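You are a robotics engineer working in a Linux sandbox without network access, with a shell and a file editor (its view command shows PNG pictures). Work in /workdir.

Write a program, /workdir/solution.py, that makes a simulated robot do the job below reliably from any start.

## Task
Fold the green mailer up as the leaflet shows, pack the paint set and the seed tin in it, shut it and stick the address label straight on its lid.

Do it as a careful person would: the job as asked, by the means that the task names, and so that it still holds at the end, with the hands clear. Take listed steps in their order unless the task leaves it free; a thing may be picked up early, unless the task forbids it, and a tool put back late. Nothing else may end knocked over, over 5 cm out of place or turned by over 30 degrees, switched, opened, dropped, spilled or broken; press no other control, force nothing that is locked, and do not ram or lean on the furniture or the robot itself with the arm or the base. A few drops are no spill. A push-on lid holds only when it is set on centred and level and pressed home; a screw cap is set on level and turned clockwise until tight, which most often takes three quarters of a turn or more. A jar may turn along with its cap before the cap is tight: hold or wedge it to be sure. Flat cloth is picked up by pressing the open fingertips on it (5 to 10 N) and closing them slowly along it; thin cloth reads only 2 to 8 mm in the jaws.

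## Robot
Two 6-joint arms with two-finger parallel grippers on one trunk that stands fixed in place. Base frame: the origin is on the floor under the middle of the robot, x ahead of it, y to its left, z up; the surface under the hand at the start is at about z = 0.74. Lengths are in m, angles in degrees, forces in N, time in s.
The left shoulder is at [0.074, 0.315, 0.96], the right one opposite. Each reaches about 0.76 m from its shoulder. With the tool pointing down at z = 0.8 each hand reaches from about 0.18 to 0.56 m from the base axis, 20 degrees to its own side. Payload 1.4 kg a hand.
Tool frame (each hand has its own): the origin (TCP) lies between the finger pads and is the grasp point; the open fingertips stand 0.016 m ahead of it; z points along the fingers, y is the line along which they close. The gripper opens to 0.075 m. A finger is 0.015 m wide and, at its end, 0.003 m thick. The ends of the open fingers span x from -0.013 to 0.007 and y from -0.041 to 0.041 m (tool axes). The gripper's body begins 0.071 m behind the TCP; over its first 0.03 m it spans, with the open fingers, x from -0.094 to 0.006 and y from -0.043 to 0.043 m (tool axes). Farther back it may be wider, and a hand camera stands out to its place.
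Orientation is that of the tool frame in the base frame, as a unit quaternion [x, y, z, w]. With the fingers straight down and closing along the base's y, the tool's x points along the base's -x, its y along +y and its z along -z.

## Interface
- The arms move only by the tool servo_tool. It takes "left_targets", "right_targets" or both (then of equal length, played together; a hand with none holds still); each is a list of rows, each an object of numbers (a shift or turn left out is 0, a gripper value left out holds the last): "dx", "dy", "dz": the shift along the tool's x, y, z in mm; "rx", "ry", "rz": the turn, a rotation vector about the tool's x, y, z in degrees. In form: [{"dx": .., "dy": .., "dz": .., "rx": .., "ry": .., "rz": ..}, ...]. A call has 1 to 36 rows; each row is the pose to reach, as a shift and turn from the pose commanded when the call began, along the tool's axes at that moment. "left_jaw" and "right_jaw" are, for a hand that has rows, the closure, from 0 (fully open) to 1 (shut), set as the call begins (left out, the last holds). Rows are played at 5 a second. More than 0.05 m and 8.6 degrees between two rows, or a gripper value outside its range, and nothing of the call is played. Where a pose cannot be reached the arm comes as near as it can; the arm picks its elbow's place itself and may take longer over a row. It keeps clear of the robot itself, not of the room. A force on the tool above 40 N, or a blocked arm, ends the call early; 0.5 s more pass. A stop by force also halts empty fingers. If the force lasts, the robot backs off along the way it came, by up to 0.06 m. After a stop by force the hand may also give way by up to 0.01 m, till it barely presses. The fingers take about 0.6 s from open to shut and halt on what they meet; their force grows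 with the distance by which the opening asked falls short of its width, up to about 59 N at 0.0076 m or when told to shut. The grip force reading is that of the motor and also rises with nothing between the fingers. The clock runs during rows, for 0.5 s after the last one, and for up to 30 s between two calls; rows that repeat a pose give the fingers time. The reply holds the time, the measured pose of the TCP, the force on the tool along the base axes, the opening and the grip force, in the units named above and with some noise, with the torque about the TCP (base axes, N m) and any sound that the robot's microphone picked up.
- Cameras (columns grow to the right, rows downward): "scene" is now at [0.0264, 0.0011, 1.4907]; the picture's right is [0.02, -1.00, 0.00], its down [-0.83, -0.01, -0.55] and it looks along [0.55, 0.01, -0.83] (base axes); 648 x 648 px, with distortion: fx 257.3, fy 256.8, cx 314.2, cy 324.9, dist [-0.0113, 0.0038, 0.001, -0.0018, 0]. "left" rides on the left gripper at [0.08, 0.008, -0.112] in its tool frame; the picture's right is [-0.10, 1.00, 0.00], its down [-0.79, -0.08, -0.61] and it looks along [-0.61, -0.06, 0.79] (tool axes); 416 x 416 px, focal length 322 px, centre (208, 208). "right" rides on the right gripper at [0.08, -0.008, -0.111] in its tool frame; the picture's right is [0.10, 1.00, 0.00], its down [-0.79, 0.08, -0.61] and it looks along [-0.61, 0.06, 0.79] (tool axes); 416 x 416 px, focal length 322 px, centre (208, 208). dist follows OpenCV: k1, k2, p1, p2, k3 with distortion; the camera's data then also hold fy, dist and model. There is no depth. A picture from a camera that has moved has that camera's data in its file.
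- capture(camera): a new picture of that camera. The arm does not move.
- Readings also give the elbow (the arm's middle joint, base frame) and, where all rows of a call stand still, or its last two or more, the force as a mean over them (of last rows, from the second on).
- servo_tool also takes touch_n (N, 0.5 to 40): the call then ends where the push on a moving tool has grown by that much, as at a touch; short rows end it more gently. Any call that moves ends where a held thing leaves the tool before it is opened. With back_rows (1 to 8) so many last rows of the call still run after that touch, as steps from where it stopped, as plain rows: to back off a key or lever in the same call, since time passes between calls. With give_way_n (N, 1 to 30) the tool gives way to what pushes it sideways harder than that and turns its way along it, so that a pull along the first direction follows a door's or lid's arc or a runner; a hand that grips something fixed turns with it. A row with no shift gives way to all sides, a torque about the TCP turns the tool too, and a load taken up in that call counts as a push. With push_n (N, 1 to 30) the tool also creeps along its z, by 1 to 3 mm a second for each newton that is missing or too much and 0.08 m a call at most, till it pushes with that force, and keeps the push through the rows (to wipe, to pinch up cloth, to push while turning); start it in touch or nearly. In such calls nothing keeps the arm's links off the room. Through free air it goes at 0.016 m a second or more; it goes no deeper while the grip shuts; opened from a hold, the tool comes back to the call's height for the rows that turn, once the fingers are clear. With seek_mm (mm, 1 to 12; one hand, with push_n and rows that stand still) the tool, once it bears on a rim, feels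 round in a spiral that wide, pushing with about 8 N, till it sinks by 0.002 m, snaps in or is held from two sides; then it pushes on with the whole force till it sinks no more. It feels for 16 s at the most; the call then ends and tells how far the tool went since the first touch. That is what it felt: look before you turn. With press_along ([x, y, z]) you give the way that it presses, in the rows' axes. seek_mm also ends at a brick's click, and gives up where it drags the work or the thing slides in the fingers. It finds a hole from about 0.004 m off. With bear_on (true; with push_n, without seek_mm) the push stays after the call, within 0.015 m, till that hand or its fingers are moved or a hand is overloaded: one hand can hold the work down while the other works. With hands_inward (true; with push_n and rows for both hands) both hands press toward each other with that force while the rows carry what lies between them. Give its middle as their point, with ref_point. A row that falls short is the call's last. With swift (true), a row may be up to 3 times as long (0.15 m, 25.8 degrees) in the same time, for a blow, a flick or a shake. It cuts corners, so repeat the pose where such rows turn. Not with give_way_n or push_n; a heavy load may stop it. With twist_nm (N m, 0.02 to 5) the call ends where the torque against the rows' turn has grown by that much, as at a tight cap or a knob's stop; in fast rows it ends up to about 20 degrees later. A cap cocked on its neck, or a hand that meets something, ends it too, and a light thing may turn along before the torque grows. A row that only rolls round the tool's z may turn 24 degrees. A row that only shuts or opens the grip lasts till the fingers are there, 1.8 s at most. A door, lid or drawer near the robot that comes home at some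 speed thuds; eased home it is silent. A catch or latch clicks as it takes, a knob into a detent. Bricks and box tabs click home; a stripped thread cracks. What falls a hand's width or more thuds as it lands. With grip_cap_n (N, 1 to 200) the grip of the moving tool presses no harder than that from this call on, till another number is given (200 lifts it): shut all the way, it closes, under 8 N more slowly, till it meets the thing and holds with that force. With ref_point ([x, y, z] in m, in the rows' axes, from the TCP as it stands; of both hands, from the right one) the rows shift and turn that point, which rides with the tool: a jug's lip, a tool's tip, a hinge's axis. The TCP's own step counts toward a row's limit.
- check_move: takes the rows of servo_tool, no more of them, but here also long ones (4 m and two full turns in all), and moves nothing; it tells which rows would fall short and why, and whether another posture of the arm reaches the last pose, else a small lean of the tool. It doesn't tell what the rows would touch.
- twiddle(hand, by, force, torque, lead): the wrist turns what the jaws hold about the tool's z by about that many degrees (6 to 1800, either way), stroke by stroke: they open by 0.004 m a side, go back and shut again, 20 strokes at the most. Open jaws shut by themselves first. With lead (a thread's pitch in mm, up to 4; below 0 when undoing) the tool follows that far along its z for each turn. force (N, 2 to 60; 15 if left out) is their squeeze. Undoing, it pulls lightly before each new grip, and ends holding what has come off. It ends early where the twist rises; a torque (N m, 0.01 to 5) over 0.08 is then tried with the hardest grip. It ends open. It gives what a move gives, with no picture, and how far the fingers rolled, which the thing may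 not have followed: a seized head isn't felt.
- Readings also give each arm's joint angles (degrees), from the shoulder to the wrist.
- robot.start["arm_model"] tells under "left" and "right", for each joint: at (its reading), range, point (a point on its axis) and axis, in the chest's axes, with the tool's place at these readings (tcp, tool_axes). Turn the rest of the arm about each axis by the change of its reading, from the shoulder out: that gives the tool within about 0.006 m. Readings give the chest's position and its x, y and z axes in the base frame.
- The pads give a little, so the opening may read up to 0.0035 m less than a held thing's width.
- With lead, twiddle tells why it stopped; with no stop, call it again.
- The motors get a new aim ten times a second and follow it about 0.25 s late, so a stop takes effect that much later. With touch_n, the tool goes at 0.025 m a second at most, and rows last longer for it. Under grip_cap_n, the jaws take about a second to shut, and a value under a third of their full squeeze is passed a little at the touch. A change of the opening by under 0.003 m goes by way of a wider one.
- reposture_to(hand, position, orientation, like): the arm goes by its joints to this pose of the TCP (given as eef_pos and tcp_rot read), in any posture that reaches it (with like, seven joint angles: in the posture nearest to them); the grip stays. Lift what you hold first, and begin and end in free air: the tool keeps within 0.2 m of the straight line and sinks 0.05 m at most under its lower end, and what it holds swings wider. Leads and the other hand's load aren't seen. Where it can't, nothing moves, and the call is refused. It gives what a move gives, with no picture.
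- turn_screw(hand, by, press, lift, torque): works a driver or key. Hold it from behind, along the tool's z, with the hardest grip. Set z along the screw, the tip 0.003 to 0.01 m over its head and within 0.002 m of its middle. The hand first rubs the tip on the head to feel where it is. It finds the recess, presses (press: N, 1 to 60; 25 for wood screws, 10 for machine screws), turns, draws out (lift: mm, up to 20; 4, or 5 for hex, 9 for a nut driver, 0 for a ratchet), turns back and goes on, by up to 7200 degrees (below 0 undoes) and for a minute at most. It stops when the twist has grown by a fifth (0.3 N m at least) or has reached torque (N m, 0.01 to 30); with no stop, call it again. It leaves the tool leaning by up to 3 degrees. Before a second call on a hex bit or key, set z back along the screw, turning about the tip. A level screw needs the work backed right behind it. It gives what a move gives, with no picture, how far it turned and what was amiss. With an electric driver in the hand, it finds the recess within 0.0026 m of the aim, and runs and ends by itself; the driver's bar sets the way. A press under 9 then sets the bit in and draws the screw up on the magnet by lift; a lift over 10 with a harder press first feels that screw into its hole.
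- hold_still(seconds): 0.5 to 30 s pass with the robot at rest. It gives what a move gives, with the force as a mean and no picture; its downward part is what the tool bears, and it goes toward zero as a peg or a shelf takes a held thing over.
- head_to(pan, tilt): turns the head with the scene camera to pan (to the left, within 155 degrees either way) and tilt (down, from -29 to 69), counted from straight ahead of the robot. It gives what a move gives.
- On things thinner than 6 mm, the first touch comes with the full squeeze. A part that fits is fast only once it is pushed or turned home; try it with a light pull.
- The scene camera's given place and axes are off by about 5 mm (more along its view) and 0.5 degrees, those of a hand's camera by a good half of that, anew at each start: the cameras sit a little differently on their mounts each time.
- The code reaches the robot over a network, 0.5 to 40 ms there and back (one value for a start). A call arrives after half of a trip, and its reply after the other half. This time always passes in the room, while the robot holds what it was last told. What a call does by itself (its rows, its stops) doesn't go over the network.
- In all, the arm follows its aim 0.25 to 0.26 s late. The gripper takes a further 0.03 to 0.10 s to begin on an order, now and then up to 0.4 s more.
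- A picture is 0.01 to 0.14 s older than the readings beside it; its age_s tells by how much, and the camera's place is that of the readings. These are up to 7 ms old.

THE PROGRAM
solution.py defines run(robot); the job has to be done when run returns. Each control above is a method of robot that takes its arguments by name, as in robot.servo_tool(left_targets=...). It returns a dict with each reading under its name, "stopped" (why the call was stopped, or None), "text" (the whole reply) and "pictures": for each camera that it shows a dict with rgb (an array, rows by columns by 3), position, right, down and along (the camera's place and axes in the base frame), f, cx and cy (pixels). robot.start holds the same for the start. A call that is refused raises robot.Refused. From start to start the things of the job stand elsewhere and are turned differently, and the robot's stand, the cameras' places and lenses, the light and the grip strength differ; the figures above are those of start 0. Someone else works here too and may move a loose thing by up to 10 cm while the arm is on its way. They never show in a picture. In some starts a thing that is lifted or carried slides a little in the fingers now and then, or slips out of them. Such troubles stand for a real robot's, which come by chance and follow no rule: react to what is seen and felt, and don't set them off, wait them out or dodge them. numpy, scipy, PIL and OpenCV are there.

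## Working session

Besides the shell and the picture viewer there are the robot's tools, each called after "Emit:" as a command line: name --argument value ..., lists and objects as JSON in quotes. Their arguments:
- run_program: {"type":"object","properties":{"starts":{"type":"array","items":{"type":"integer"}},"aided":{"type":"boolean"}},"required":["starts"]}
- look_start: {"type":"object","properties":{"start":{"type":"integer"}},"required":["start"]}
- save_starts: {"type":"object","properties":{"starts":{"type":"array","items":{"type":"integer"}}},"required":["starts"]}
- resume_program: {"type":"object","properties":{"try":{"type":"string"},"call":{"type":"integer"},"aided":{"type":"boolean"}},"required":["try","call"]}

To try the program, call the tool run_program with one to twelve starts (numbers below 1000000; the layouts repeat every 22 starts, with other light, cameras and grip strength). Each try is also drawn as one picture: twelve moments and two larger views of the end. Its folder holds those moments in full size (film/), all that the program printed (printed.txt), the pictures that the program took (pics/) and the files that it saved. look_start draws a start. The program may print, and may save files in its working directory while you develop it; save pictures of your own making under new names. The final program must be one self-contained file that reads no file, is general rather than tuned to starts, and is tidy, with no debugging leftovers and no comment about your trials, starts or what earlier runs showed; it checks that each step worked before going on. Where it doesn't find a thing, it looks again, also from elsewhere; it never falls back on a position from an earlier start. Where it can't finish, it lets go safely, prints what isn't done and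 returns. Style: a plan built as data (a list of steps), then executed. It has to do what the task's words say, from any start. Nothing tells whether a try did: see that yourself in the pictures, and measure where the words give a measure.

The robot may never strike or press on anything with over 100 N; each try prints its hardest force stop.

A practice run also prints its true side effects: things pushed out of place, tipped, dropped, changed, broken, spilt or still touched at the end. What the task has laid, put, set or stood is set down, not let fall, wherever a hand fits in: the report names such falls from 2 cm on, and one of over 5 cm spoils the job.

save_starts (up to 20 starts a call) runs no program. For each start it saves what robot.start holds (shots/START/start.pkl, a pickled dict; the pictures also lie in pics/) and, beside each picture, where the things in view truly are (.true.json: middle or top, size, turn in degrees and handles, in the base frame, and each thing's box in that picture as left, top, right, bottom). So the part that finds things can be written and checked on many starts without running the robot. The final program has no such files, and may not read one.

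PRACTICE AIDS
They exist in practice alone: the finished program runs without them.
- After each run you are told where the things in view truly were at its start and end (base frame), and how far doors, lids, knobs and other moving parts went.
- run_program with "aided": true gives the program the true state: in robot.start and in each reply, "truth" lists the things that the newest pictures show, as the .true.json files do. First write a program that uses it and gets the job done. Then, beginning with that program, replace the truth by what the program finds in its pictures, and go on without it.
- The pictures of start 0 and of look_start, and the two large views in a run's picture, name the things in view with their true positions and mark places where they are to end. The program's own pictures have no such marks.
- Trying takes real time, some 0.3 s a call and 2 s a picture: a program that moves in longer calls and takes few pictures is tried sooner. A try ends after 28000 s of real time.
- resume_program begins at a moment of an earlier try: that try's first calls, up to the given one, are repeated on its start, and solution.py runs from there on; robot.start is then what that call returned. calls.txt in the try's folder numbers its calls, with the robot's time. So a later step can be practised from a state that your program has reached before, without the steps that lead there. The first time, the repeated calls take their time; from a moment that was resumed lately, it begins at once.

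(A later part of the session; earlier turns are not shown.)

View /workdir/tmp/a.png

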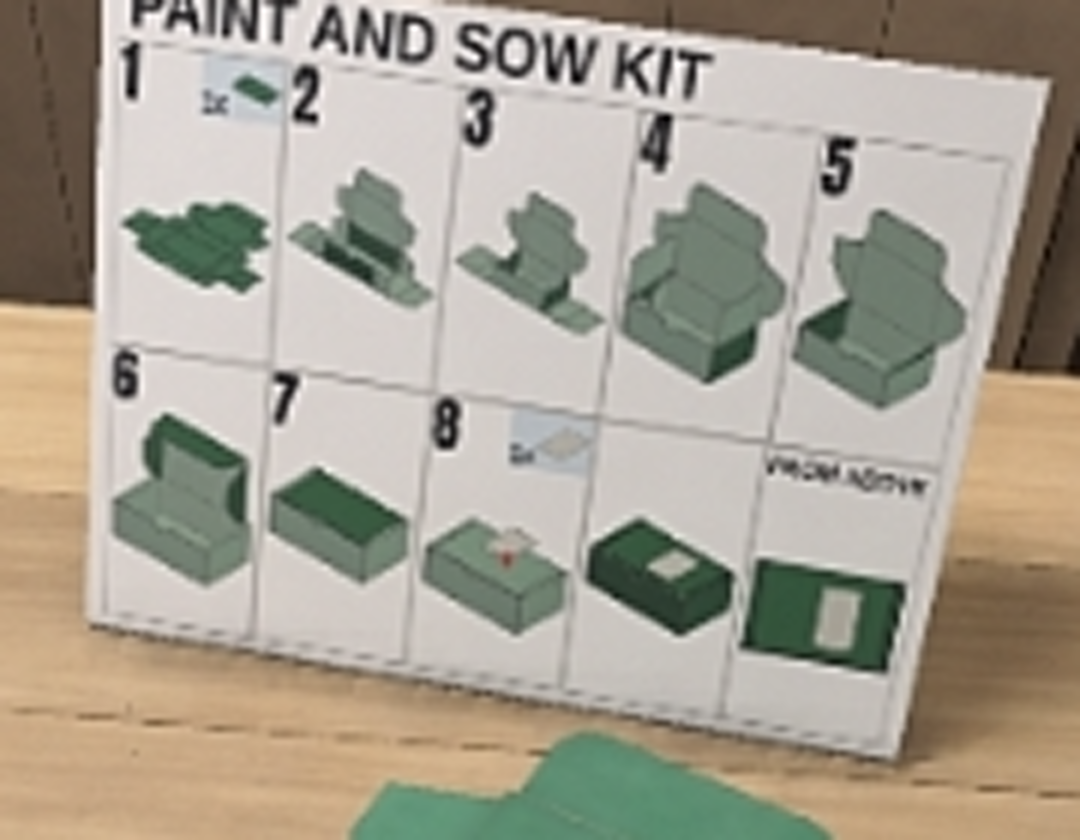

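View /workdir/tmp/b.png

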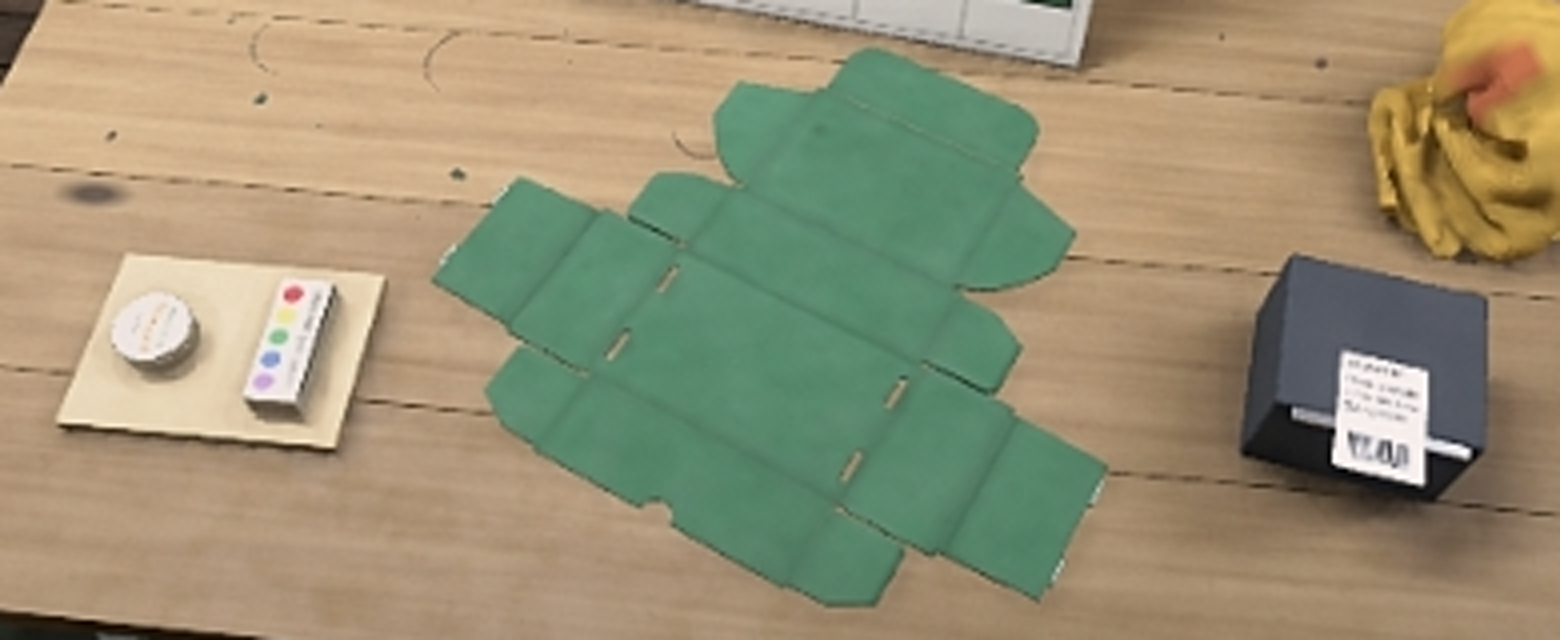

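```bash
cd /workdir; mkdir -p dev; python3 -c "
import pkgutil;print([m.name for m in pkgutil.iter_modules() if 'site-packages' in str(m.module_finder)])"; which gcc g++ cc
cat > dev/lib0.py <<'E'
import time
import numpy as np
import cv2
from scipy.spatial.transform import Rotation as Rot

def unit(v):
    v = np.asarray(v, float); return v / np.linalg.norm(v)

def frame(z, y):
    z = unit(z); y = np.asarray(y, float); y = unit(y - z * (y @ z))
    return np.column_stack([np.cross(y, z), y, z])

def rot(axis, deg):
    return Rot.from_rotvec(unit(axis) * np.radians(deg)).as_matrix()

class Kin:
    def __init__(s, m, chest, axes):
        A = np.array(axes).T; k = [0, 1, 3, 4, 5, 6]
        s.at = np.array(m['at'])[k]; s.rng = np.array(m['range'])[k]
        s.pt = np.array(m['point'])[k] @ A.T + chest
        s.ax = np.array([unit(a) for a in np.array(m['axis'])[k] @ A.T])
        s.p = A @ m['tcp'] + chest; s.R = A @ np.array(m['tool_axes']).T
    def fk(s, q, full=False):
        R = np.eye(3); t = np.zeros(3); P = []; W = []
        for i in range(6):
            P.append(R @ s.pt[i] + t); W.append(R @ s.ax[i])
            r = cv2.Rodrigues(s.ax[i] * np.radians(q[i] - s.at[i]))[0]
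            t = t + R @ (s.pt[i] - r @ s.pt[i]); R = R @ r
        p = R @ s.p + t; R = R @ s.R
        return (p, R, np.array(P), np.array(W)) if full else (p, R)
    def ik(s, p, R, q):
        q = np.array(q, float)
        for _ in range(60):
            p0, R0, P, W = s.fk(q, True)
            e = np.r_[p - p0, 0.2 * cv2.Rodrigues(R @ R0.T)[0].ravel()]
            if np.linalg.norm(e) < 1e-4: break
            J = np.vstack([np.cross(W, p0 - P).T, 0.2 * W.T])
            d = np.degrees(np.linalg.solve(J.T @ J + 1e-5 * np.eye(6), J.T @ e))
            d *= min(1, 25 / np.abs(d).max())
            q = np.clip(q + d, s.rng[:, 0], s.rng[:, 1])
        return q, np.linalg.norm(e)

class Bot:
    def __init__(s, robot):
        s.r = robot; s.last = robot.start
        s.cmd = {h: s.pose(h) for h in ('left', 'right')}
    def pose(s, h):
        return np.array(s.last[h + '_eef_pos']), Rot.from_quat(s.last[h + '_tcp_rot']).as_matrix()
    def move(s, step=0.03, astep=7, **kw):
        paths = {h: kw.pop(h) for h in ('left', 'right') if h in kw}
        paths = {h: (v if isinstance(v, list) else [v]) for h, v in paths.items()}
        dense = {h: [] for h in paths}; cur = {h: s.cmd[h] for h in paths}
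        for i in range(len(next(iter(paths.values())))):
            n = 1; rv = {}
            for h in paths:
                p, R = paths[h][i]; rv[h] = Rot.from_matrix(R @ cur[h][1].T).as_rotvec()
                n = max(n, int(np.ceil(np.linalg.norm(np.array(p) - cur[h][0]) / step)), int(np.ceil(np.degrees(np.linalg.norm(rv[h])) / astep)))
            for h in paths:
                p, R = paths[h][i]
                for k in range(1, n + 1):
                    dense[h].append((cur[h][0] + (np.array(p) - cur[h][0]) * k / n, Rot.from_rotvec(rv[h] * k / n).as_matrix() @ cur[h][1]))
                cur[h] = dense[h][-1]
        N = len(next(iter(dense.values())))
        for a in range(0, N, 36):
            args = dict(kw)
            for h in paths:
                p0, R0 = s.cmd[h]; rows = []
                for p, R in dense[h][a:a + 36]:
                    v = np.r_[R0.T @ (p - p0) * 1000, Rot.from_matrix(R0.T @ R).as_rotvec(degrees=True)]
                    rows.append(dict(zip(('dx', 'dy', 'dz', 'rx', 'ry', 'rz'), map(float, v))))
                args[h + '_targets'] = rows
                s.cmd[h] = dense[h][a:a + 36][-1]
            s.last = s.r.servo_tool(**args)
            if s.last['stopped']:
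                print('STOP', s.last['stopped']); break
        return s.last
    def err(s, h):
        p, R = s.pose(h)
        return np.round((p - s.cmd[h][0]) * 1000, 1), np.round(Rot.from_matrix(R @ s.cmd[h][1].T).as_rotvec(degrees=True), 1)
DOWN = frame([0, 0, -1], [0, 1, 0])
E
cat > dev/reach.py <<'E'
exec(open('dev/lib0.py').read())
import pickle
st=pickle.load(open('shots/0/start.pkl','rb'))
K={h:Kin(st['arm_model'][h],np.array(st['chest position']),st['chest axes']) for h in('left','right')}
def ik(h,p,R):
    p=np.array(p,float);k=K[h];best=None
    az=np.degrees(np.arctan2(p[1]-k.pt[0][1],p[0]-k.pt[0][0]))*k.ax[0][2]
    for q0 in ([az,30,90,60,90,0],[az,30,120,-50,90,80],[az,30,120,-50,90,-80],[az,30,90,60,90,100],[az,30,90,60,90,-100]):
        q,e=k.ik(p,R,q0)
        if best is None or e<best[1]: best=(q,e)
        if e<2e-4:break
    return np.round(best[0]),round(best[1]*1000,1)
if __name__=='__main__':
    for z in (0.756,0.82,0.9,1.0):
      for tilt in (-30,0,30,60,90):
        ok=[r for r in np.arange(0.05,0.85,0.02) if ik('right',[0.06+r,-0.3,z],rot([0,1,0],-tilt)@DOWN)[1]<1]
        print(z,tilt,np.round([min(ok),max(ok)],2) if ok else None)
E
python3 dev/reach.py
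```

```text
['OpenGL', 'PIL', 'absl', 'etils', 'fsspec', 'glfw', 'importlib_resources', 'mujoco', 'numpy', 'scipy', 'typing_extensions', 'zipp']
0.756 -30 [0.05 0.35]
0.756 0 [0.07 0.49]
0.756 30 [0.19 0.61]
0.756 60 [0.33 0.71]
0.756 90 [0.59 0.75]
0.82 -30 [0.05 0.33]
0.82 0 [0.05 0.47]
0.82 30 [0.09 0.61]
0.82 60 [0.29 0.71]
0.82 90 [0.55 0.75]
0.9 -30 [0.05 0.25]
0.9 0 [0.05 0.45]
0.9 30 [0.05 0.59]
0.9 60 [0.19 0.71]
0.9 90 [0.47 0.77]
1.0 -30 None
1.0 0 [0.11 0.35]
1.0 30 [0.05 0.53]
1.0 60 [0.11 0.67]
1.0 90 [0.25 0.77]which: no gcc in (/usr/local/sbin:/usr/local/bin:/usr/sbin:/usr/bin:/sbin:/bin)
which: no g++ in (/usr/local/sbin:/usr/local/bin:/usr/sbin:/usr/bin:/sbin:/bin)
which: no cc in (/usr/local/sbin:/usr/local/bin:/usr/sbin:/usr/bin:/sbin:/bin)
```

```bash
cd /workdir; cat > dev/e1.py <<'E'
def run(robot):
    b = Bot(robot)
    t=time.time()
    r = b.move(left=([0.25, 0.40, 0.98], DOWN), right=([0.25, -0.40, 0.98], DOWN))
    print(r['text'], list(r), list(r['pictures']), time.time()-t)
    print(b.err('left'), b.err('right'))
    c = robot.capture(camera='scene'); print(list(c), c['text'])
    for t in c.get('truth', []): print(t)
    print(robot.check_move(left_targets=[{'dx': 0}, {'dx': -500}]))
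    # leaflet
    R = rot([0,0,1],35) @ rot([0, 1, 0], -25) @ DOWN
    b.move(right=([0.62, 0.0, 0.90], R)); print(b.err('right'))
    robot.capture(camera='right')
    R = rot([0,0,1],0) @ rot([0, 1, 0], -45) @ DOWN
    b.move(right=([0.66, -0.06, 0.85], R)); print(b.err('right'))
    robot.capture(camera='right')
    # hands look at each other
    b.move(right=([0.36, -0.12, 0.90], rot([0,0,1],90) @ rot([0, 1, 0], -50) @ DOWN)); print(b.err('right'))
    for yaw,jaw in ((0,0),(-90,0),(-90,1),(-150,1)):
        b.move(left=([0.36, 0.03, 0.80], rot([0,0,1],yaw) @ DOWN), left_jaw=jaw); print(b.err('left'), b.last['left_joint angles'], b.last['left_grip_width'])
        robot.capture(camera='right')
    robot.capture(camera='left')
    robot.capture(camera='scene')
E
cat dev/lib0.py dev/e1.py > solution.py
```

```text
(no output)
```

Emit:
run_program --starts '[16]' --aided true

```text
start 16: the program ran to its end; ended at 21 s after 18 calls; force stops 0; side effects: none; picture: runs/003_start16/film.png
truly, at the start (base frame, m): green mailer middle [0.44, 0.021, 0.741], turned -94.0 degrees; paint set middle [0.459, 0.448, 0.758], turned 6.0 degrees; green mailer inside top [0.444, 0.021, 0.743], turned -94.0 degrees; seed tin middle [0.468, 0.358, 0.758], turned 6.0 degrees; address label middle [0.467, -0.293, 0.815], turned -100.0 degrees; green mailer left front ear middle [0.36, 0.141, 0.741], turned to -0.0 degrees (shut 90.0, open 0.0); green mailer left wall top middle [0.45, 0.181, 0.741], turned to 0.0 degrees (shut 90.0, open 0.0); green mailer left inner wall middle [0.452, 0.215, 0.741], turned to 0.0 degrees (shut 90.0, open 0.0); green mailer left outer wall middle [0.447, 0.146, 0.741], turned to -0.0 degrees (shut 90.0, open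 0.0); green mailer front wall middle [0.352, 0.026, 0.741], turned to 0.0 degrees (shut 90.0, open 0.0); green mailer left back ear middle [0.533, 0.13, 0.741], turned to 0.0 degrees (shut 90.0, open 0.0); label feeder middle [0.511, -0.301, 0.777], turned -100.0 degrees; gift board middle [0.464, 0.4, 0.744], turned 6.0 degrees; green mailer back wall middle [0.528, 0.016, 0.741], turned to -0.0 degrees (shut 90.0, open 0.0); green mailer right inner wall middle [0.428, -0.173, 0.741], turned to 0.0 degrees (shut 90.0, open 0.0); green mailer right front ear middle [0.346, -0.088, 0.741], turned to -0.0 degrees (shut 90.0, open 0.0)
truly, at the end (base frame, m): green mailer middle [0.44, 0.021, 0.741], turned -94.0 degrees; green mailer inside top [0.444, 0.021, 0.743], turned -94.0 degrees; seed tin middle [0.468, 0.358, 0.758], turned 6.0 degrees; address label middle [0.467, -0.293, 0.815], turned -100.0 degrees; green mailer front wall middle [0.352, 0.026, 0.741], turned to 0.0 degrees (shut 90.0, open 0.0); green mailer left front ear middle [0.36, 0.141, 0.741], turned to -0.0 degrees (shut 90.0, open 0.0); green mailer right front ear middle [0.346, -0.088, 0.741], turned to -0.0 degrees (shut 90.0, open 0.0); green mailer left outer wall middle [0.447, 0.146, 0.741], turned to -0.0 degrees (shut 90.0, open 0.0); green mailer right outer wall middle [0.432, -0.104, 0.741], turned to -0.0 degrees (shut 90.0, open 0.0); green mailer back wall middle [0.528, 0.016, 0.741], turned to -0.0 degrees (shut 90.0, open 0.0); green mailer left wall top middle [0.45, 0.181, 0.741], turned to 0.0 degrees (shut 90.0, open 0.0); green mailer right wall top middle [0.43, -0.139, 0.741], turned to 0.0 degrees (shut 90.0, open 0.0); green mailer left back ear middle [0.533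, 0.13, 0.741], turned to 0.0 degrees (shut 90.0, open 0.0); green mailer left inner wall middle [0.452, 0.215, 0.741], turned to 0.0 degrees (shut 90.0, open 0.0); green mailer right inner wall middle [0.428, -0.173, 0.741], turned to 0.0 degrees (shut 90.0, open 0.0); green mailer lid middle [0.614, 0.01, 0.741], turned to -0.0 degrees (shut 90.0, open 0.0)
truly, parts that move: green mailer left front ear turns from 90 (shut) to 0 (open) degrees: -0 at the start, -0 to -0 on the way, -0 at the end; green mailer left wall top turns from 90 (shut) to 0 (open) degrees: 0 at the start, 0 to 0 on the way, 0 at the end; green mailer left inner wall turns from 90 (shut) to 0 (open) degrees: 0 at the start, 0 to 0 on the way, 0 at the end; green mailer left outer wall turns from 90 (shut) to 0 (open) degrees: -0 at the start, -0 to -0 on the way, -0 at the end; green mailer front wall turns from 90 (shut) to 0 (open) degrees: 0 at the start, 0 to 0 on the way, 0 at the end; green mailer left back ear turns from 90 (shut) to 0 (open) degrees: 0 at the start, 0 to 0 on the way, 0 at the end; green mailer back wall turns from 90 (shut) to 0 (open) degrees: -0 at the start, -0 to -0 on the way, -0 at the end; green mailer right inner wall turns from 90 (shut) to 0 (open) degrees: 0 at the start, 0 to 0 on the way, 0 at the end
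, 'size': [0.13, 0.18, 0.009], 'yaw': 6.0, 'tilt': 0, 'foot_top_z': [0.74, 0.749]}, {'name': 'label feeder', 'centre': [0.511, -0.301, 0.777], 'size': [0.12, 0.118, 0.075], 'yaw': -100.0, 'tilt': 0, 'foot_top_z': [0.74, 0.815]}, {'name': 'green mailer left inner wall', 'centre': [0.452, 0.215, 0.741], 'handles': [[0.453, 0.238, 0.741]], 'moves': 'turns', 'axis': [1.0, -0.06, 0.0], 'pivot': [0.45, 0.184, 0.741], 'now': 0.0, 'shut_open': [90.0, 0.0]}, {'name': 'green mailer left front ear', 'centre': [0.36, 0.141, 0.741], 'handles': [[0.365, 0.16, 0.741]], 'moves': 'turns', 'axis': [1.0, -0.06, 0.0], 'pivot': [0.357, 0.116, 0.741], 'now': -0.0, 'shut_open': [90.0, 0.0]}, {'name': 'green mailer right inner wall', 'centre': [0.428, -0.173, 0.741], 'handles': [[0.427, -0.196, 0.741]], 'moves': 'turns', 'axis': [-1.0, 0.06, 0.0], 'pivot': [0.43, -0.142, 0.741], 'now': 0.0, 'shut_open': [90.0, 0.0]}, {'name': 'green mailer left wall top', 'centre': [0.45, 0.181, 0.741], 'moves': 'turns', 'axis': [1.0, -0.06, 0.0], 'pivot': [0.449, 0.177, 0.741], 'now': 0.0, 'shut_open': [90.0, 0.0]}, {'name': 'green mailer right wall top', 'centre': [0.43, -0.139, 0.741], 'moves': 'turns', 'axis': [-1.0, 0.06, 0.0], 'pivot': [0.43, -0.135, 0.741], 'now': 0.0, 'shut_open': [90.0, 0.0]}, {'name': 'green mailer right front ear', 'centre': [0.346, -0.088, 0.741], 'handles': [[0.349, -0.108, 0.741]], 'moves': 'turns', 'axis': [-1.0, 0.06, 0.0], 'pivot': [0.346, -0.063, 0.741], 'now': -0.0, 'shut_open': [90.0, 0.0]}, {'name': 'green mailer left outer wall', 'centre': [0.447, 0.146, 0.741], 'moves': 'turns', 'axis': [1.0, -0.06, 0.0], 'pivot': [0.446, 0.114, 0.741], 'now': -0.0, 'shut_open': [90.0, 0.0]}, {'name': 'green mailer right outer wall', 'centre': [0.432, -0.104, 0.741], 'moves': 'turns', 'axis':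 [-1.0, 0.06, 0.0], 'pivot': [0.434, -0.072, 0.741], 'now': -0.0, 'shut_open': [90.0, 0.0]}], 'pictures': {}}
(array([-65. , -75.2,  21.9]), array([-0.4,  3.2, -6.7]))
(array([-79.5, -79.7,  11. ]), array([-1.5,  4.9, -6.1]))
(array([-79.8, -44.3,  38.7]), array([-1.4,  4.7, -6.6]))
(array([ 0.6, -1.6,  1.6]), array([-0.8, -0.1,  0.1])) [38.0, 45.0, 0.0, 83.3, 51.1, 89.4, 38.1] 0.0751
(array([ 1.7,  0.3, -1.9]), array([0.2, 0. , 0.3])) [46.1, 45.3, 0.0, 83.7, 51.1, 90.0, -43.6] 0.0751
(array([ 0.5,  0.2, -0.3]), array([0.2, 0.2, 0.3])) [46.2, 45.2, 0.0, 83.5, 51.6, 90.0, -43.5] 0.0001
(array([-0.1,  0.5, -2.6]), array([0.4, 0.2, 0. ])) [48.1, 37.1, 0.0, 98.4, 45.0, 90.1, -101.9] 0.0001
```

```bash
cd /workdir; ls -R runs/003_start16; cat runs/003_start16/calls.txt | cut -c1-250; grep -v "^{'name" runs/003_start16/printed.txt | cut -c1-900 | head -50
```

```text
runs/003_start16:
calls.txt
film
film.png
pics
printed.txt
solution.py

runs/003_start16/film:
00_0s.png
01_2s.png
02_2s.png
03_8s.png
04_8s.png
05_14s.png
06_14s.png
07_21s.png
08_21s.png
09_21s.png
10_21s.png
11_21s.png

runs/003_start16/pics:
000_left.json
000_left.png
000_right.json
000_right.png
000_scene.json
000_scene.png
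002_scene.json
002_scene.png
005_right.json
005_right.png
008_right.json
008_right.png
012_right.json
012_right.png
014_right.json
014_right.png
016_right.json
016_right.png
019_right.json
019_right.png
020_left.json
020_left.png
021_scene.json
021_scene.png
1 2.2 s servo_tool
2 2.2 s capture
3 2.3 s check_move
4 6.0 s servo_tool
5 6.0 s capture
6 7.8 s servo_tool
7 7.8 s capture
8 10.9 s servo_tool
9 14.4 s servo_tool
10 14.4 s capture
11 17.6 s servo_tool
12 17.6 s capture
13 18.9 s servo_tool
14 18.9 s capture
15 21.2 s servo_tool
16 21.2 s capture
17 21.2 s capture
18 21.2 s capture
t: 2.2
left_eef_pos: [0.25, 0.4004, 0.9783]
left_tcp_rot: [-0.001, 1.0, 0.002, 0.001]
left_force: [-2.4, -3.5, -2.3]
left_ft_torque: [0.07, -0.04, 0.04]
left_grip_width: 0.0751
left_grasp_force: 0.1
left_joint angles: [-23.1, -3.9, 0.0, 108.8, 75.0, 90.2, -23.1]
left_elbow: [0.0653, 0.3002, 1.2221]
right_eef_pos: [0.2513, -0.4011, 0.98]
right_tcp_rot: [0.0, 1.0, -0.001, 0.001]
right_force: [0.5, 0.1, 1.0]
right_ft_torque: [-0.04, -0.05, 0.03]
right_grip_width: 0.075
right_grasp_force: 0.1
right_joint angles: [-23.2, -3.7, 0.0, 108.1, 75.4, 90.1, -23.2]
right_elbow: [0.0634, -0.2987, 1.2209]
left joints allow a turn about the tool's z of: [100.0, -150.0]
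right joints allow a turn about the tool's z of: [150.0, -100.0]
chest position: [0.0001, 0.0001, 0.96]
chest axes: [[1.0, 0.0, 0.0], [0.0, 1.0, 0.0], [0.0, 0.0, 1.0]]
head pan, tilt: [6.3, 59.8] ['stopped', 'text', 't', 'left_eef_pos', 'left_tcp_rot', 'left_force', 'left_ft_torque', 'left_grip_width', 'left_grasp_force', 'left_joint angles', 'left_elbow', 'right_eef_pos', 'right_tcp_rot', 'right_force', 'right_ft_torque', 'right_grip_width', 'right_grasp_force', 'right_joint angles', 'right_elbow', "left joints allow a turn about the tool's z of", "right joints allow a turn about the tool's z of", 'chest position', 'chest axes', 'head pan, tilt', 'truth', 'pictures'] [] 1.7066442966461182
(array([ 0. ,  0.4, -1.7]), array([ 0.2, -0.1,  0.1])) (array([ 1.3, -1.1,  0. ]), array([-0.1, -0.1, -0. ]))
['stopped', 'text', 'taken', 'truth', 'pictures'] taken
{'stopped': None, 'text': 'left hand would fall short: row 2 (row 2: joint 4 at its end (1 is at the shoulder); short by 0.311 m and 0.0 degrees; no clear posture reaches the last pose from here)', 'left hand would fall short': 'row 2 (row 2: joint 4 at its end (1 is at the shoulder); short by 0.311 m and 0.0 degrees; no clear posture reaches the last pose from here)', 'truth': [{'name': 'green mailer', 'centre': [0.44, 0.021, 0.741], 'size': [0.186, 0.113, 0.003], 'yaw': -94.0, 'tilt': 0, 'foot_top_z': [0.74, 0.743]}, {'name': 'paint set', 'centre': [0.459, 0.448, 0.758], 'size': [0.09, 0.034, 0.018], 'yaw': 6.0, 'tilt': 0, 'foot_top_z': [0.749, 0.767]}, {'name': 'green mailer inside', 'top': [0.444, 0.021, 0.743], 'size': [0.142, 0.086], 'yaw': -94.0}, {'name': 'seed tin', 'centre': [0.468, 0.358, 0.758], 'size': [0.05, 0.05, 0.018], 'yaw': 6.0, 'tilt': 0, 'foot_top_z': [0.749, 0.767]}
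(array([-65. , -75.2,  21.9]), array([-0.4,  3.2, -6.7]))
(array([-79.5, -79.7,  11. ]), array([-1.5,  4.9, -6.1]))
(array([-79.8, -44.3,  38.7]), array([-1.4,  4.7, -6.6]))
(array([ 0.6, -1.6,  1.6]), array([-0.8, -0.1,  0.1])) [38.0, 45.0, 0.0, 83.3, 51.1, 89.4, 38.1] 0.0751
(array([ 1.7,  0.3, -1.9]), array([0.2, 0. , 0.3])) [46.1, 45.3, 0.0, 83.7, 51.1, 90.0, -43.6] 0.0751
(array([ 0.5,  0.2, -0.3]), array([0.2, 0.2, 0.3])) [46.2, 45.2, 0.0, 83.5, 51.6, 90.0, -43.5] 0.0001
(array([-0.1,  0.5, -2.6]), array([0.4, 0.2, 0. ])) [48.1, 37.1, 0.0, 98.4, 45.0, 90.1, -101.9] 0.0001
```

View /workdir/runs/003_start16/film.png

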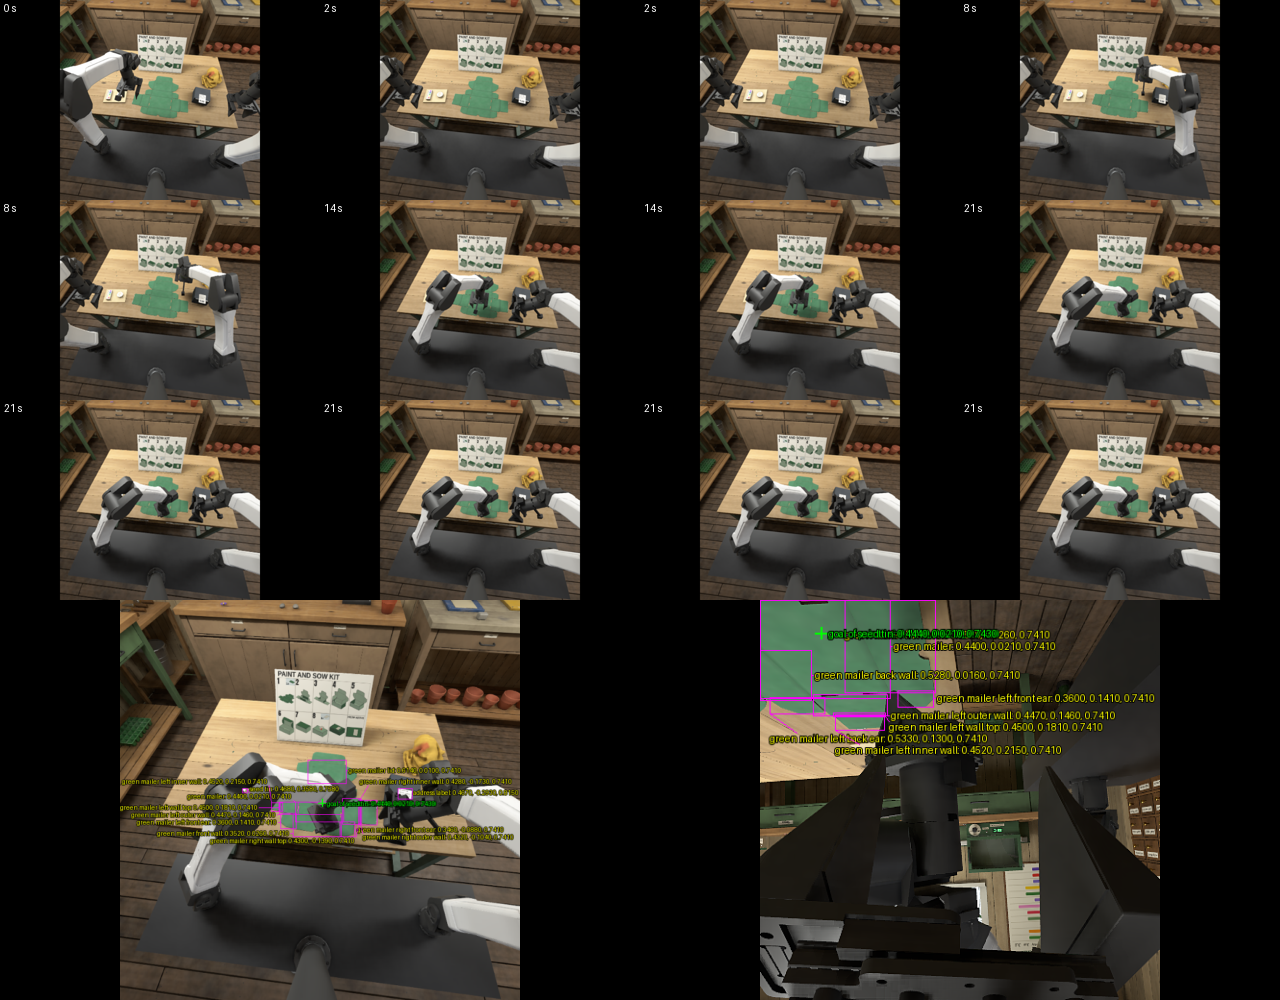

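```bash
cd /workdir; cat > dev/mont.py <<'E'
import sys,cv2,numpy as np,glob,os
# usage: mont.py run pattern [cols] [size] ; scene pictures are cropped to the table
run=sorted(glob.glob(f'runs/{sys.argv[1]}*'))[-1]
fs=sorted(sum([glob.glob(f'{run}/pics/{p}.png') for p in sys.argv[2].split(',')],[]))
cols=int(sys.argv[3]) if len(sys.argv)>3 else 3
S=int(sys.argv[4]) if len(sys.argv)>4 else 416
crop=[int(v) for v in sys.argv[5].split(',')] if len(sys.argv)>5 else None
ims=[]
for f in fs:
    im=cv2.imread(f)
    if 'scene' in f and crop: im=im[crop[1]:crop[1]+crop[2],crop[0]:crop[0]+crop[2]]
    im=cv2.resize(im,(S,S),interpolation=cv2.INTER_CUBIC)
    im=(255*(im/255.)**0.75).astype(np.uint8)
    cv2.putText(im,os.path.basename(f)[:-4],(3,14),0,0.5,(0,0,255),1)
    ims.append(im)
while len(ims)%cols: ims.append(np.zeros_like(ims[0]))
cv2.imwrite('tmp/a.png',np.vstack([np.hstack(ims[i:i+cols]) for i in range(0,len(ims),cols)]))
E
python3 dev/mont.py 003 '005*,008*,012*,014*,019*,020*' 3
```

```text
(no output)
```

View /workdir/tmp/a.png

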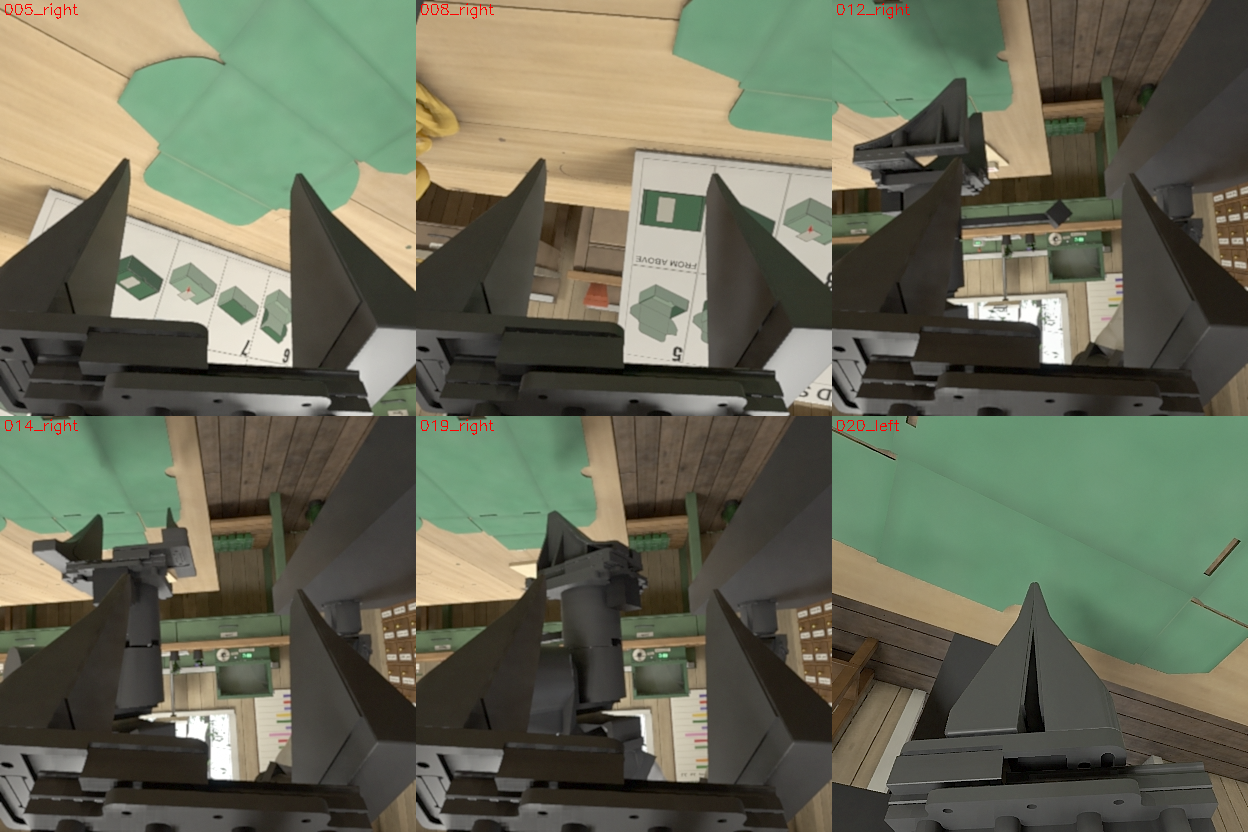

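```bash
cd /workdir; cat > dev/e2.py <<'E'
import pickle
def run(robot):
    b = Bot(robot); log=[]
    def cap(c):
        r=robot.capture(camera=c); log.append((c,r['pictures'][c],{k:v for k,v in b.last.items() if k!='pictures'},r.get('truth')))
    O=lambda yaw,t=0,roll=0: rot([0,0,1],yaw) @ rot([0, 1, 0], -t) @ rot([0,0,1],roll)@ DOWN
    b.move(left=([0.25, 0.40, 0.98], DOWN), right=([0.25, -0.40, 0.98], DOWN)); cap('scene')
    for p,R in (([0.50, -0.02, 0.92], O(10,30)),([0.60, -0.03, 0.92], O(15,45)),([0.62, -0.08, 0.84], O(0,45))):
        b.move(right=(p,R)); print(b.err('right')); cap('right')
    for h,s in (('right',-1),('left',1)):
        for p,R in (([0.42,0.05*s,0.92],O(-40*s)),([0.42,0.05*s,0.92],O(-130*s)),([0.40,0.05*s,0.92],O(40*s)),([0.36,0.12*s,0.85],O(-90*s)),([0.33,0.02*s,0.85],O(0)),([0.45,0.1*s,0.82],O(-30*s)),([0.5,0.0*s,0.86],O(-35*s,25,-100*s)),([0.5,0.0*s,0.86],O(-35*s,25,100*s)),([0.3,0.15*s,0.9],O(-35*s,-15))):
            b.move(**{h:(p,R)}); print(b.err(h)); cap(h)
        b.move(**{h:([0.25, 0.40*s, 0.98], DOWN)})
    b.move(right=([0.36, -0.09, 0.86], O(70,35))); print(b.err('right'))
    for yaw,jaw in ((-20,0),(-20,1),(-110,0),(-110,1),(65,1),(65,0)):
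        b.move(left=([0.385, 0.0, 0.82], O(yaw)), left_jaw=jaw); print(b.err('left'))
        cap('right')
    cap('scene')
    pickle.dump(log,open('log.pkl','wb'))
E
cat dev/lib0.py dev/e2.py > solution.py
```

```text
(no output)
```

Emit:
run_program --starts '[16]' --aided true

```text
start 16: the program ran to its end; ended at 66 s after 60 calls; force stops 0; side effects: none; picture: runs/004_start16/film.png
truly, at the start (base frame, m): green mailer middle [0.44, 0.021, 0.741], turned -94.0 degrees; paint set middle [0.459, 0.448, 0.758], turned 6.0 degrees; green mailer inside top [0.444, 0.021, 0.743], turned -94.0 degrees; seed tin middle [0.468, 0.358, 0.758], turned 6.0 degrees; address label middle [0.467, -0.293, 0.815], turned -100.0 degrees; green mailer left front ear middle [0.36, 0.141, 0.741], turned to -0.0 degrees (shut 90.0, open 0.0); green mailer left wall top middle [0.45, 0.181, 0.741], turned to 0.0 degrees (shut 90.0, open 0.0); green mailer left inner wall middle [0.452, 0.215, 0.741], turned to 0.0 degrees (shut 90.0, open 0.0); green mailer left outer wall middle [0.447, 0.146, 0.741], turned to -0.0 degrees (shut 90.0, open 0.0); green mailer front wall middle [0.352, 0.026, 0.741], turned to 0.0 degrees (shut 90.0, open 0.0); green mailer left back ear middle [0.533, 0.13, 0.741], turned to 0.0 degrees (shut 90.0, open 0.0); label feeder middle [0.511, -0.301, 0.777], turned -100.0 degrees; gift board middle [0.464, 0.4, 0.744], turned 6.0 degrees; green mailer back wall middle [0.528, 0.016, 0.741], turned to -0.0 degrees (shut 90.0, open 0.0); green mailer right inner wall middle [0.428, -0.173, 0.741], turned to 0.0 degrees (shut 90.0, open 0.0); green mailer right front ear middle [0.346, -0.088, 0.741], turned to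 -0.0 degrees (shut 90.0, open 0.0)
truly, at the end (base frame, m): green mailer middle [0.44, 0.021, 0.741], turned -94.0 degrees; green mailer inside top [0.444, 0.021, 0.743], turned -94.0 degrees; seed tin middle [0.468, 0.358, 0.758], turned 6.0 degrees; green mailer front wall middle [0.352, 0.026, 0.741], turned to 0.0 degrees (shut 90.0, open 0.0); green mailer back wall middle [0.528, 0.016, 0.741], turned to -0.0 degrees (shut 90.0, open 0.0); green mailer left front ear middle [0.36, 0.141, 0.741], turned to -0.0 degrees (shut 90.0, open 0.0); green mailer left outer wall middle [0.447, 0.146, 0.741], turned to -0.0 degrees (shut 90.0, open 0.0); green mailer lid middle [0.614, 0.01, 0.741], turned to -0.0 degrees (shut 90.0, open 0.0); green mailer left wall top middle [0.45, 0.181, 0.741], turned to 0.0 degrees (shut 90.0, open 0.0); green mailer right back ear middle [0.519, -0.099, 0.741], turned to 0.0 degrees (shut 90.0, open 0.0); green mailer right lid wing middle [0.608, -0.095, 0.741], turned to 0.0 degrees (shut 90.0, open 0.0); green mailer left back ear middle [0.533, 0.13, 0.741], turned to 0.0 degrees (shut 90.0, open 0.0); green mailer left inner wall middle [0.452, 0.215, 0.741], turned to 0.0 degrees (shut 90.0, open 0.0); green mailer left lid wing middle [0.621, 0.115, 0.741], turned to 0.0 degrees (shut 90.0, open 0.0); green mailer tuck flap middle [0.697, 0.005, 0.741], turned to -0.0 degrees (shut 90.0, open 0.0); green mailer right outer wall middle [0.432, -0.104, 0.741], turned to -0.0 degrees (shut 90.0, open 0.0)
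truly, parts that move: green mailer left front ear turns from 90 (shut) to 0 (open) degrees: -0 at the start, -0 to -0 on the way, -0 at the end; green mailer left wall top turns from 90 (shut) to 0 (open) degrees: 0 at the start, 0 to 0 on the way, 0 at the end; green mailer left inner wall turns from 90 (shut) to 0 (open) degrees: 0 at the start, 0 to 0 on the way, 0 at the end; green mailer left outer wall turns from 90 (shut) to 0 (open) degrees: -0 at the start, -0 to -0 on the way, -0 at the end; green mailer front wall turns from 90 (shut) to 0 (open) degrees: 0 at the start, 0 to 0 on the way, 0 at the end; green mailer left back ear turns from 90 (shut) to 0 (open) degrees: 0 at the start, 0 to 0 on the way, 0 at the end; green mailer back wall turns from 90 (shut) to 0 (open) degrees: -0 at the start, -0 to -0 on the way, -0 at the end; green mailer right inner wall turns from 90 (shut) to 0 (open) degrees: 0 at the start, 0 to 0 on the way, 0 at the end
(array([ 0.5, -0.2,  0.4]), array([ 0.3, -0.1, -0.1]))
(array([ 0.4, -0.1,  2. ]), array([ 0.2, -0.1, -0.4]))
(array([0.8, 2.6, 3. ]), array([ 0. , -0.2,  0.3]))
(array([12.4,  6.3, -0.4]), array([ 2. , -3.2, -0.3]))
(array([ 0.7, -1.3, -1.6]), array([-0.1,  0. , -0.4]))
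(array([-0.3, -0.3, -1.6]), array([0.1, 0.2, 0.1]))
(array([ 1.4, -1.4, -0.3]), array([-0.2,  0.3, -0.5]))
(array([ 1.4, -0.6,  1.6]), array([ 0.3, -0.2,  0.1]))
(array([1.2, 0.7, 1.9]), array([ 0.3, -0.4,  0.1]))
(array([ 1.2, -2.1, -3.3]), array([-0.4,  0.3, -0.5]))
(array([-0.9,  0.4, -2.5]), array([  47.5,   33.3, -126.1]))
(array([198.7, 151.6, -41. ]), array([  4.4, -25.2, 122.7]))
(array([-38.9,  82.7,  16.4]), array([-0.3, -0.2,  9.7]))
(array([-38.5,  82.6,  16.9]), array([-0.2,  0.2, 99.3]))
(array([-14.8,  67.4,  13.2]), array([ 0.1,  0.2, 54.3]))
(array([-55.8,   5.5,  13.7]), array([-0.2,  0.3, 54.5]))
(array([17.6, 46.4, 16.6]), array([-0.3,  0. , 26.7]))
(array([-101.7,  -32.8,   46.3]), array([-0.2,  0.1, 56.8]))
(array([-149.4,   70.5,    8.3]), array([-22.4,  22.9, 152.7]))
(array([-149.9,   70.9,    8.5]), array([ 23.5,  15.1, -44.2]))
(array([ 50. , -79.2, -31.3]), array([  0.1, -16. ,  54.3]))
(array([189.2,  98.3,  13.2]), array([-31.1, -31.5,  73.6]))
(array([13.7, 72.9, 32.3]), array([ -1.6, -15.4,  58.4]))
(array([15.8, 74.6, 29.3]), array([ -1.2, -15.3,  58.3]))
(array([13.6, 76.6, 27.8]), array([-14.6, -13.1, 147.8]))
(array([17.2, 73.9, 28.5]), array([-15.5, -12.7, 148.1]))
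(array([19.6, 76.3, 25.6]), array([  3.3, -14.4,  20.5]))
(array([18. , 76.7, 25.3]), array([  3.5, -14.1,  21. ]))
```

```bash
cd /workdir; python3 - <<'E'
s=open('dev/lib0.py').read()
i=s.index('class Bot:')
s=s[:i]+'''
class Unreachable(Exception): pass

class Bot:
    def __init__(s, robot):
        s.r = robot; s.last = st = robot.start
        am = st.get('arm_model') or ARM_MODEL
        s.kin = {h: Kin(am[h], np.array(st['chest position']), st['chest axes']) for h in ('left', 'right')}
        s.cmd = {}; s.q = {}; s.log = []
        for h in s.kin: s.sync(h)
    def sync(s, h):
        s.cmd[h] = s.pose(h); s.q[h] = s.joints(h)
    def joints(s, h):
        return np.array(s.last[h + '_joint angles'])[[0, 1, 3, 4, 5, 6]]
    def pose(s, h):
        return np.array(s.last[h + '_eef_pos']), Rot.from_quat(s.last[h + '_tcp_rot']).as_matrix()
    def solve(s, h, p, R):
        k = s.kin[h]; p = np.array(p, float)
        az = np.degrees(np.arctan2(p[1] - k.pt[0][1], p[0] - k.pt[0][0])) * k.ax[0][2]
        for q0 in (s.q[h], [az, 30, 90, 40, 90, 0], [az, 30, 90, 40, 90, 100], [az, 30, 90, 40, 90, -100], [az, 50, 120, -50, 90, 80], [az, 50, 120, -50, 90, -80]):
            q, e = k.ik(p, R, q0)
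            if e < 3e-4: return q
        raise Unreachable(f'{h} {np.round(p, 3)} {np.round(q)} {e:.4f}')
    def travel(s, **kw):
        goals = {h: kw.pop(h) for h in ('left', 'right') if h in kw}
        qs = {h: s.solve(h, *g) for h, g in goals.items()}
        n = max(1, int(np.ceil(max(np.abs(qs[h] - s.q[h]).max() for h in qs) / 6)))
        paths = {h: [s.kin[h].fk(s.q[h] + (qs[h] - s.q[h]) * k / n) for k in range(1, n)] + [goals[h]] * 2 for h in qs}
        return s.move(step=0.048, astep=8.4, **paths, **kw)
    def move(s, step=0.02, astep=6, **kw):
        paths = {h: kw.pop(h) for h in ('left', 'right') if h in kw}
        paths = {h: (v if isinstance(v, list) else [v]) for h, v in paths.items()}
        dense = {h: [] for h in paths}; cur = {h: s.cmd[h] for h in paths}
        for i in range(len(next(iter(paths.values())))):
            n = 1; rv = {}
            for h in paths:
                p, R = paths[h][i]; rv[h] = Rot.from_matrix(R @ cur[h][1].T).as_rotvec()
                n = max(n, int(np.ceil(np.linalg.norm(np.array(p) - cur[h][0]) / step)), int(np.ceil(np.degrees(np.linalg.norm(rv[h])) / astep)))
            for h in paths:
                p, R = paths[h][i]
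                for k in range(1, n + 1):
                    dense[h].append((cur[h][0] + (np.array(p) - cur[h][0]) * k / n, Rot.from_rotvec(rv[h] * k / n).as_matrix() @ cur[h][1]))
                cur[h] = dense[h][-1]
        qs = {}
        for h in paths:
            q = s.q[h]; qs[h] = []
            for p, R in dense[h]:
                q, e = s.kin[h].ik(p, R, q); qs[h].append(q)
                if e > 1e-3: raise Unreachable(f'{h} {np.round(p, 3)} {np.round(q)} {e:.4f}')
        N = len(next(iter(dense.values())))
        for a in range(0, N, 36):
            args = dict(kw)
            for h in paths:
                p0, R0 = s.cmd[h]; rows = []
                for p, R in dense[h][a:a + 36]:
                    v = np.r_[R0.T @ (p - p0) * 1000, Rot.from_matrix(R0.T @ R).as_rotvec(degrees=True)]
                    rows.append(dict(zip(('dx', 'dy', 'dz', 'rx', 'ry', 'rz'), map(float, v))))
                args[h + '_targets'] = rows
                s.cmd[h] = dense[h][a:a + 36][-1]; s.q[h] = qs[h][a:a + 36][-1]
            s.last = s.r.servo_tool(**args)
            extra = {k: v for k, v in s.last.items() if not k.startswith(('left_', 'right_', 'chest', 'head', 'left joints', 'right joints')) and k not in ('text', 't', 'truth', 'pictures') and v}
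            if extra: print('  !', s.last['t'], extra)
            if s.last['stopped']:
                for h in paths: s.sync(h)
                break
        return s.last
    def err(s, h):
        p, R = s.pose(h)
        return np.round((p - s.cmd[h][0]) * 1000, 1), np.round(Rot.from_matrix(R @ s.cmd[h][1].T).as_rotvec(degrees=True), 1)
    def cap(s, c, note=None):
        r = s.r.capture(camera=c)
        s.log.append((c, r['pictures'][c], {k: v for k, v in s.last.items() if k != 'pictures'}, r.get('truth'), note))
        s.truth = r.get('truth')
        return r['pictures'][c]
DOWN = frame([0, 0, -1], [0, 1, 0])
def O(yaw, t=0, roll=0):
    return rot([0, 0, 1], yaw) @ rot([0, 1, 0], -t) @ rot([0, 0, 1], roll) @ DOWN
'''
import pickle
st=pickle.load(open('shots/16/start.pkl','rb'))
s+='ARM_MODEL = '+repr(st['arm_model'])+'\n'
s=s.replace("s.rng = np.array(m['range'])[k]","s.rng = np.array(m['range'])[k] + [2, -2]")
s+='''
import pickle, sys, traceback
def run(robot):
    b = Bot(robot)
    out = sys.stdout; sys.stdout = open('out.txt', 'w')
    try: main(b)
    except Exception: print(traceback.format_exc()[-700:])
    sys.stdout.close(); sys.stdout = out
    pickle.dump(b.log, open('log.pkl', 'wb'))
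'''
open('dev/lib1.py','w').write(s)
E
cat > dev/e2.py <<'E'
def main(b):
    cap=b.cap
    b.travel(left=([0.25, 0.40, 0.98], DOWN), right=([0.25, -0.40, 0.98], DOWN)); cap('scene')
    for h,s in (('right',-1),('left',1)):
        for p,R in (([0.40,0.05*s,0.92],O(-40*s)),([0.40,0.05*s,0.92],O(-130*s)),([0.40,0.05*s,0.92],O(40*s)),([0.36,0.12*s,0.85],O(-90*s)),([0.33,0.02*s,0.85],O(0)),([0.45,0.1*s,0.82],O(-30*s)),([0.5,0.0*s,0.86],O(-35*s,25,-90*s)),([0.5,0.0*s,0.86],O(-35*s,25,90*s)),([0.55,0.0*s,0.86],O(-35*s,25)),([0.3,0.15*s,0.9],O(-35*s,-10))):
            try: b.travel(**{h:(p,R)}); print(b.err(h)); cap(h)
            except Unreachable as e: print(e)
        b.travel(**{h:([0.25, 0.40*s, 0.98], DOWN)})
    b.travel(right=([0.36, -0.13, 0.86], O(70,35))); print(b.err('right'))
    for yaw,jaw in ((-20,0),(-20,1),(-110,0),(-110,1),(65,1),(65,0)):
        b.travel(left=([0.40, 0.0, 0.80], O(yaw)), left_jaw=jaw); print(b.err('left'))
        cap('right')
    cap('scene')
E
cat dev/lib1.py dev/e2.py > solution.py; ls runs/004*; python3 dev/mont.py 004 '00[3-9]_right' 3 520
```

```text
calls.txt
film
film.png
log.pkl
pics
printed.txt
solution.py
```

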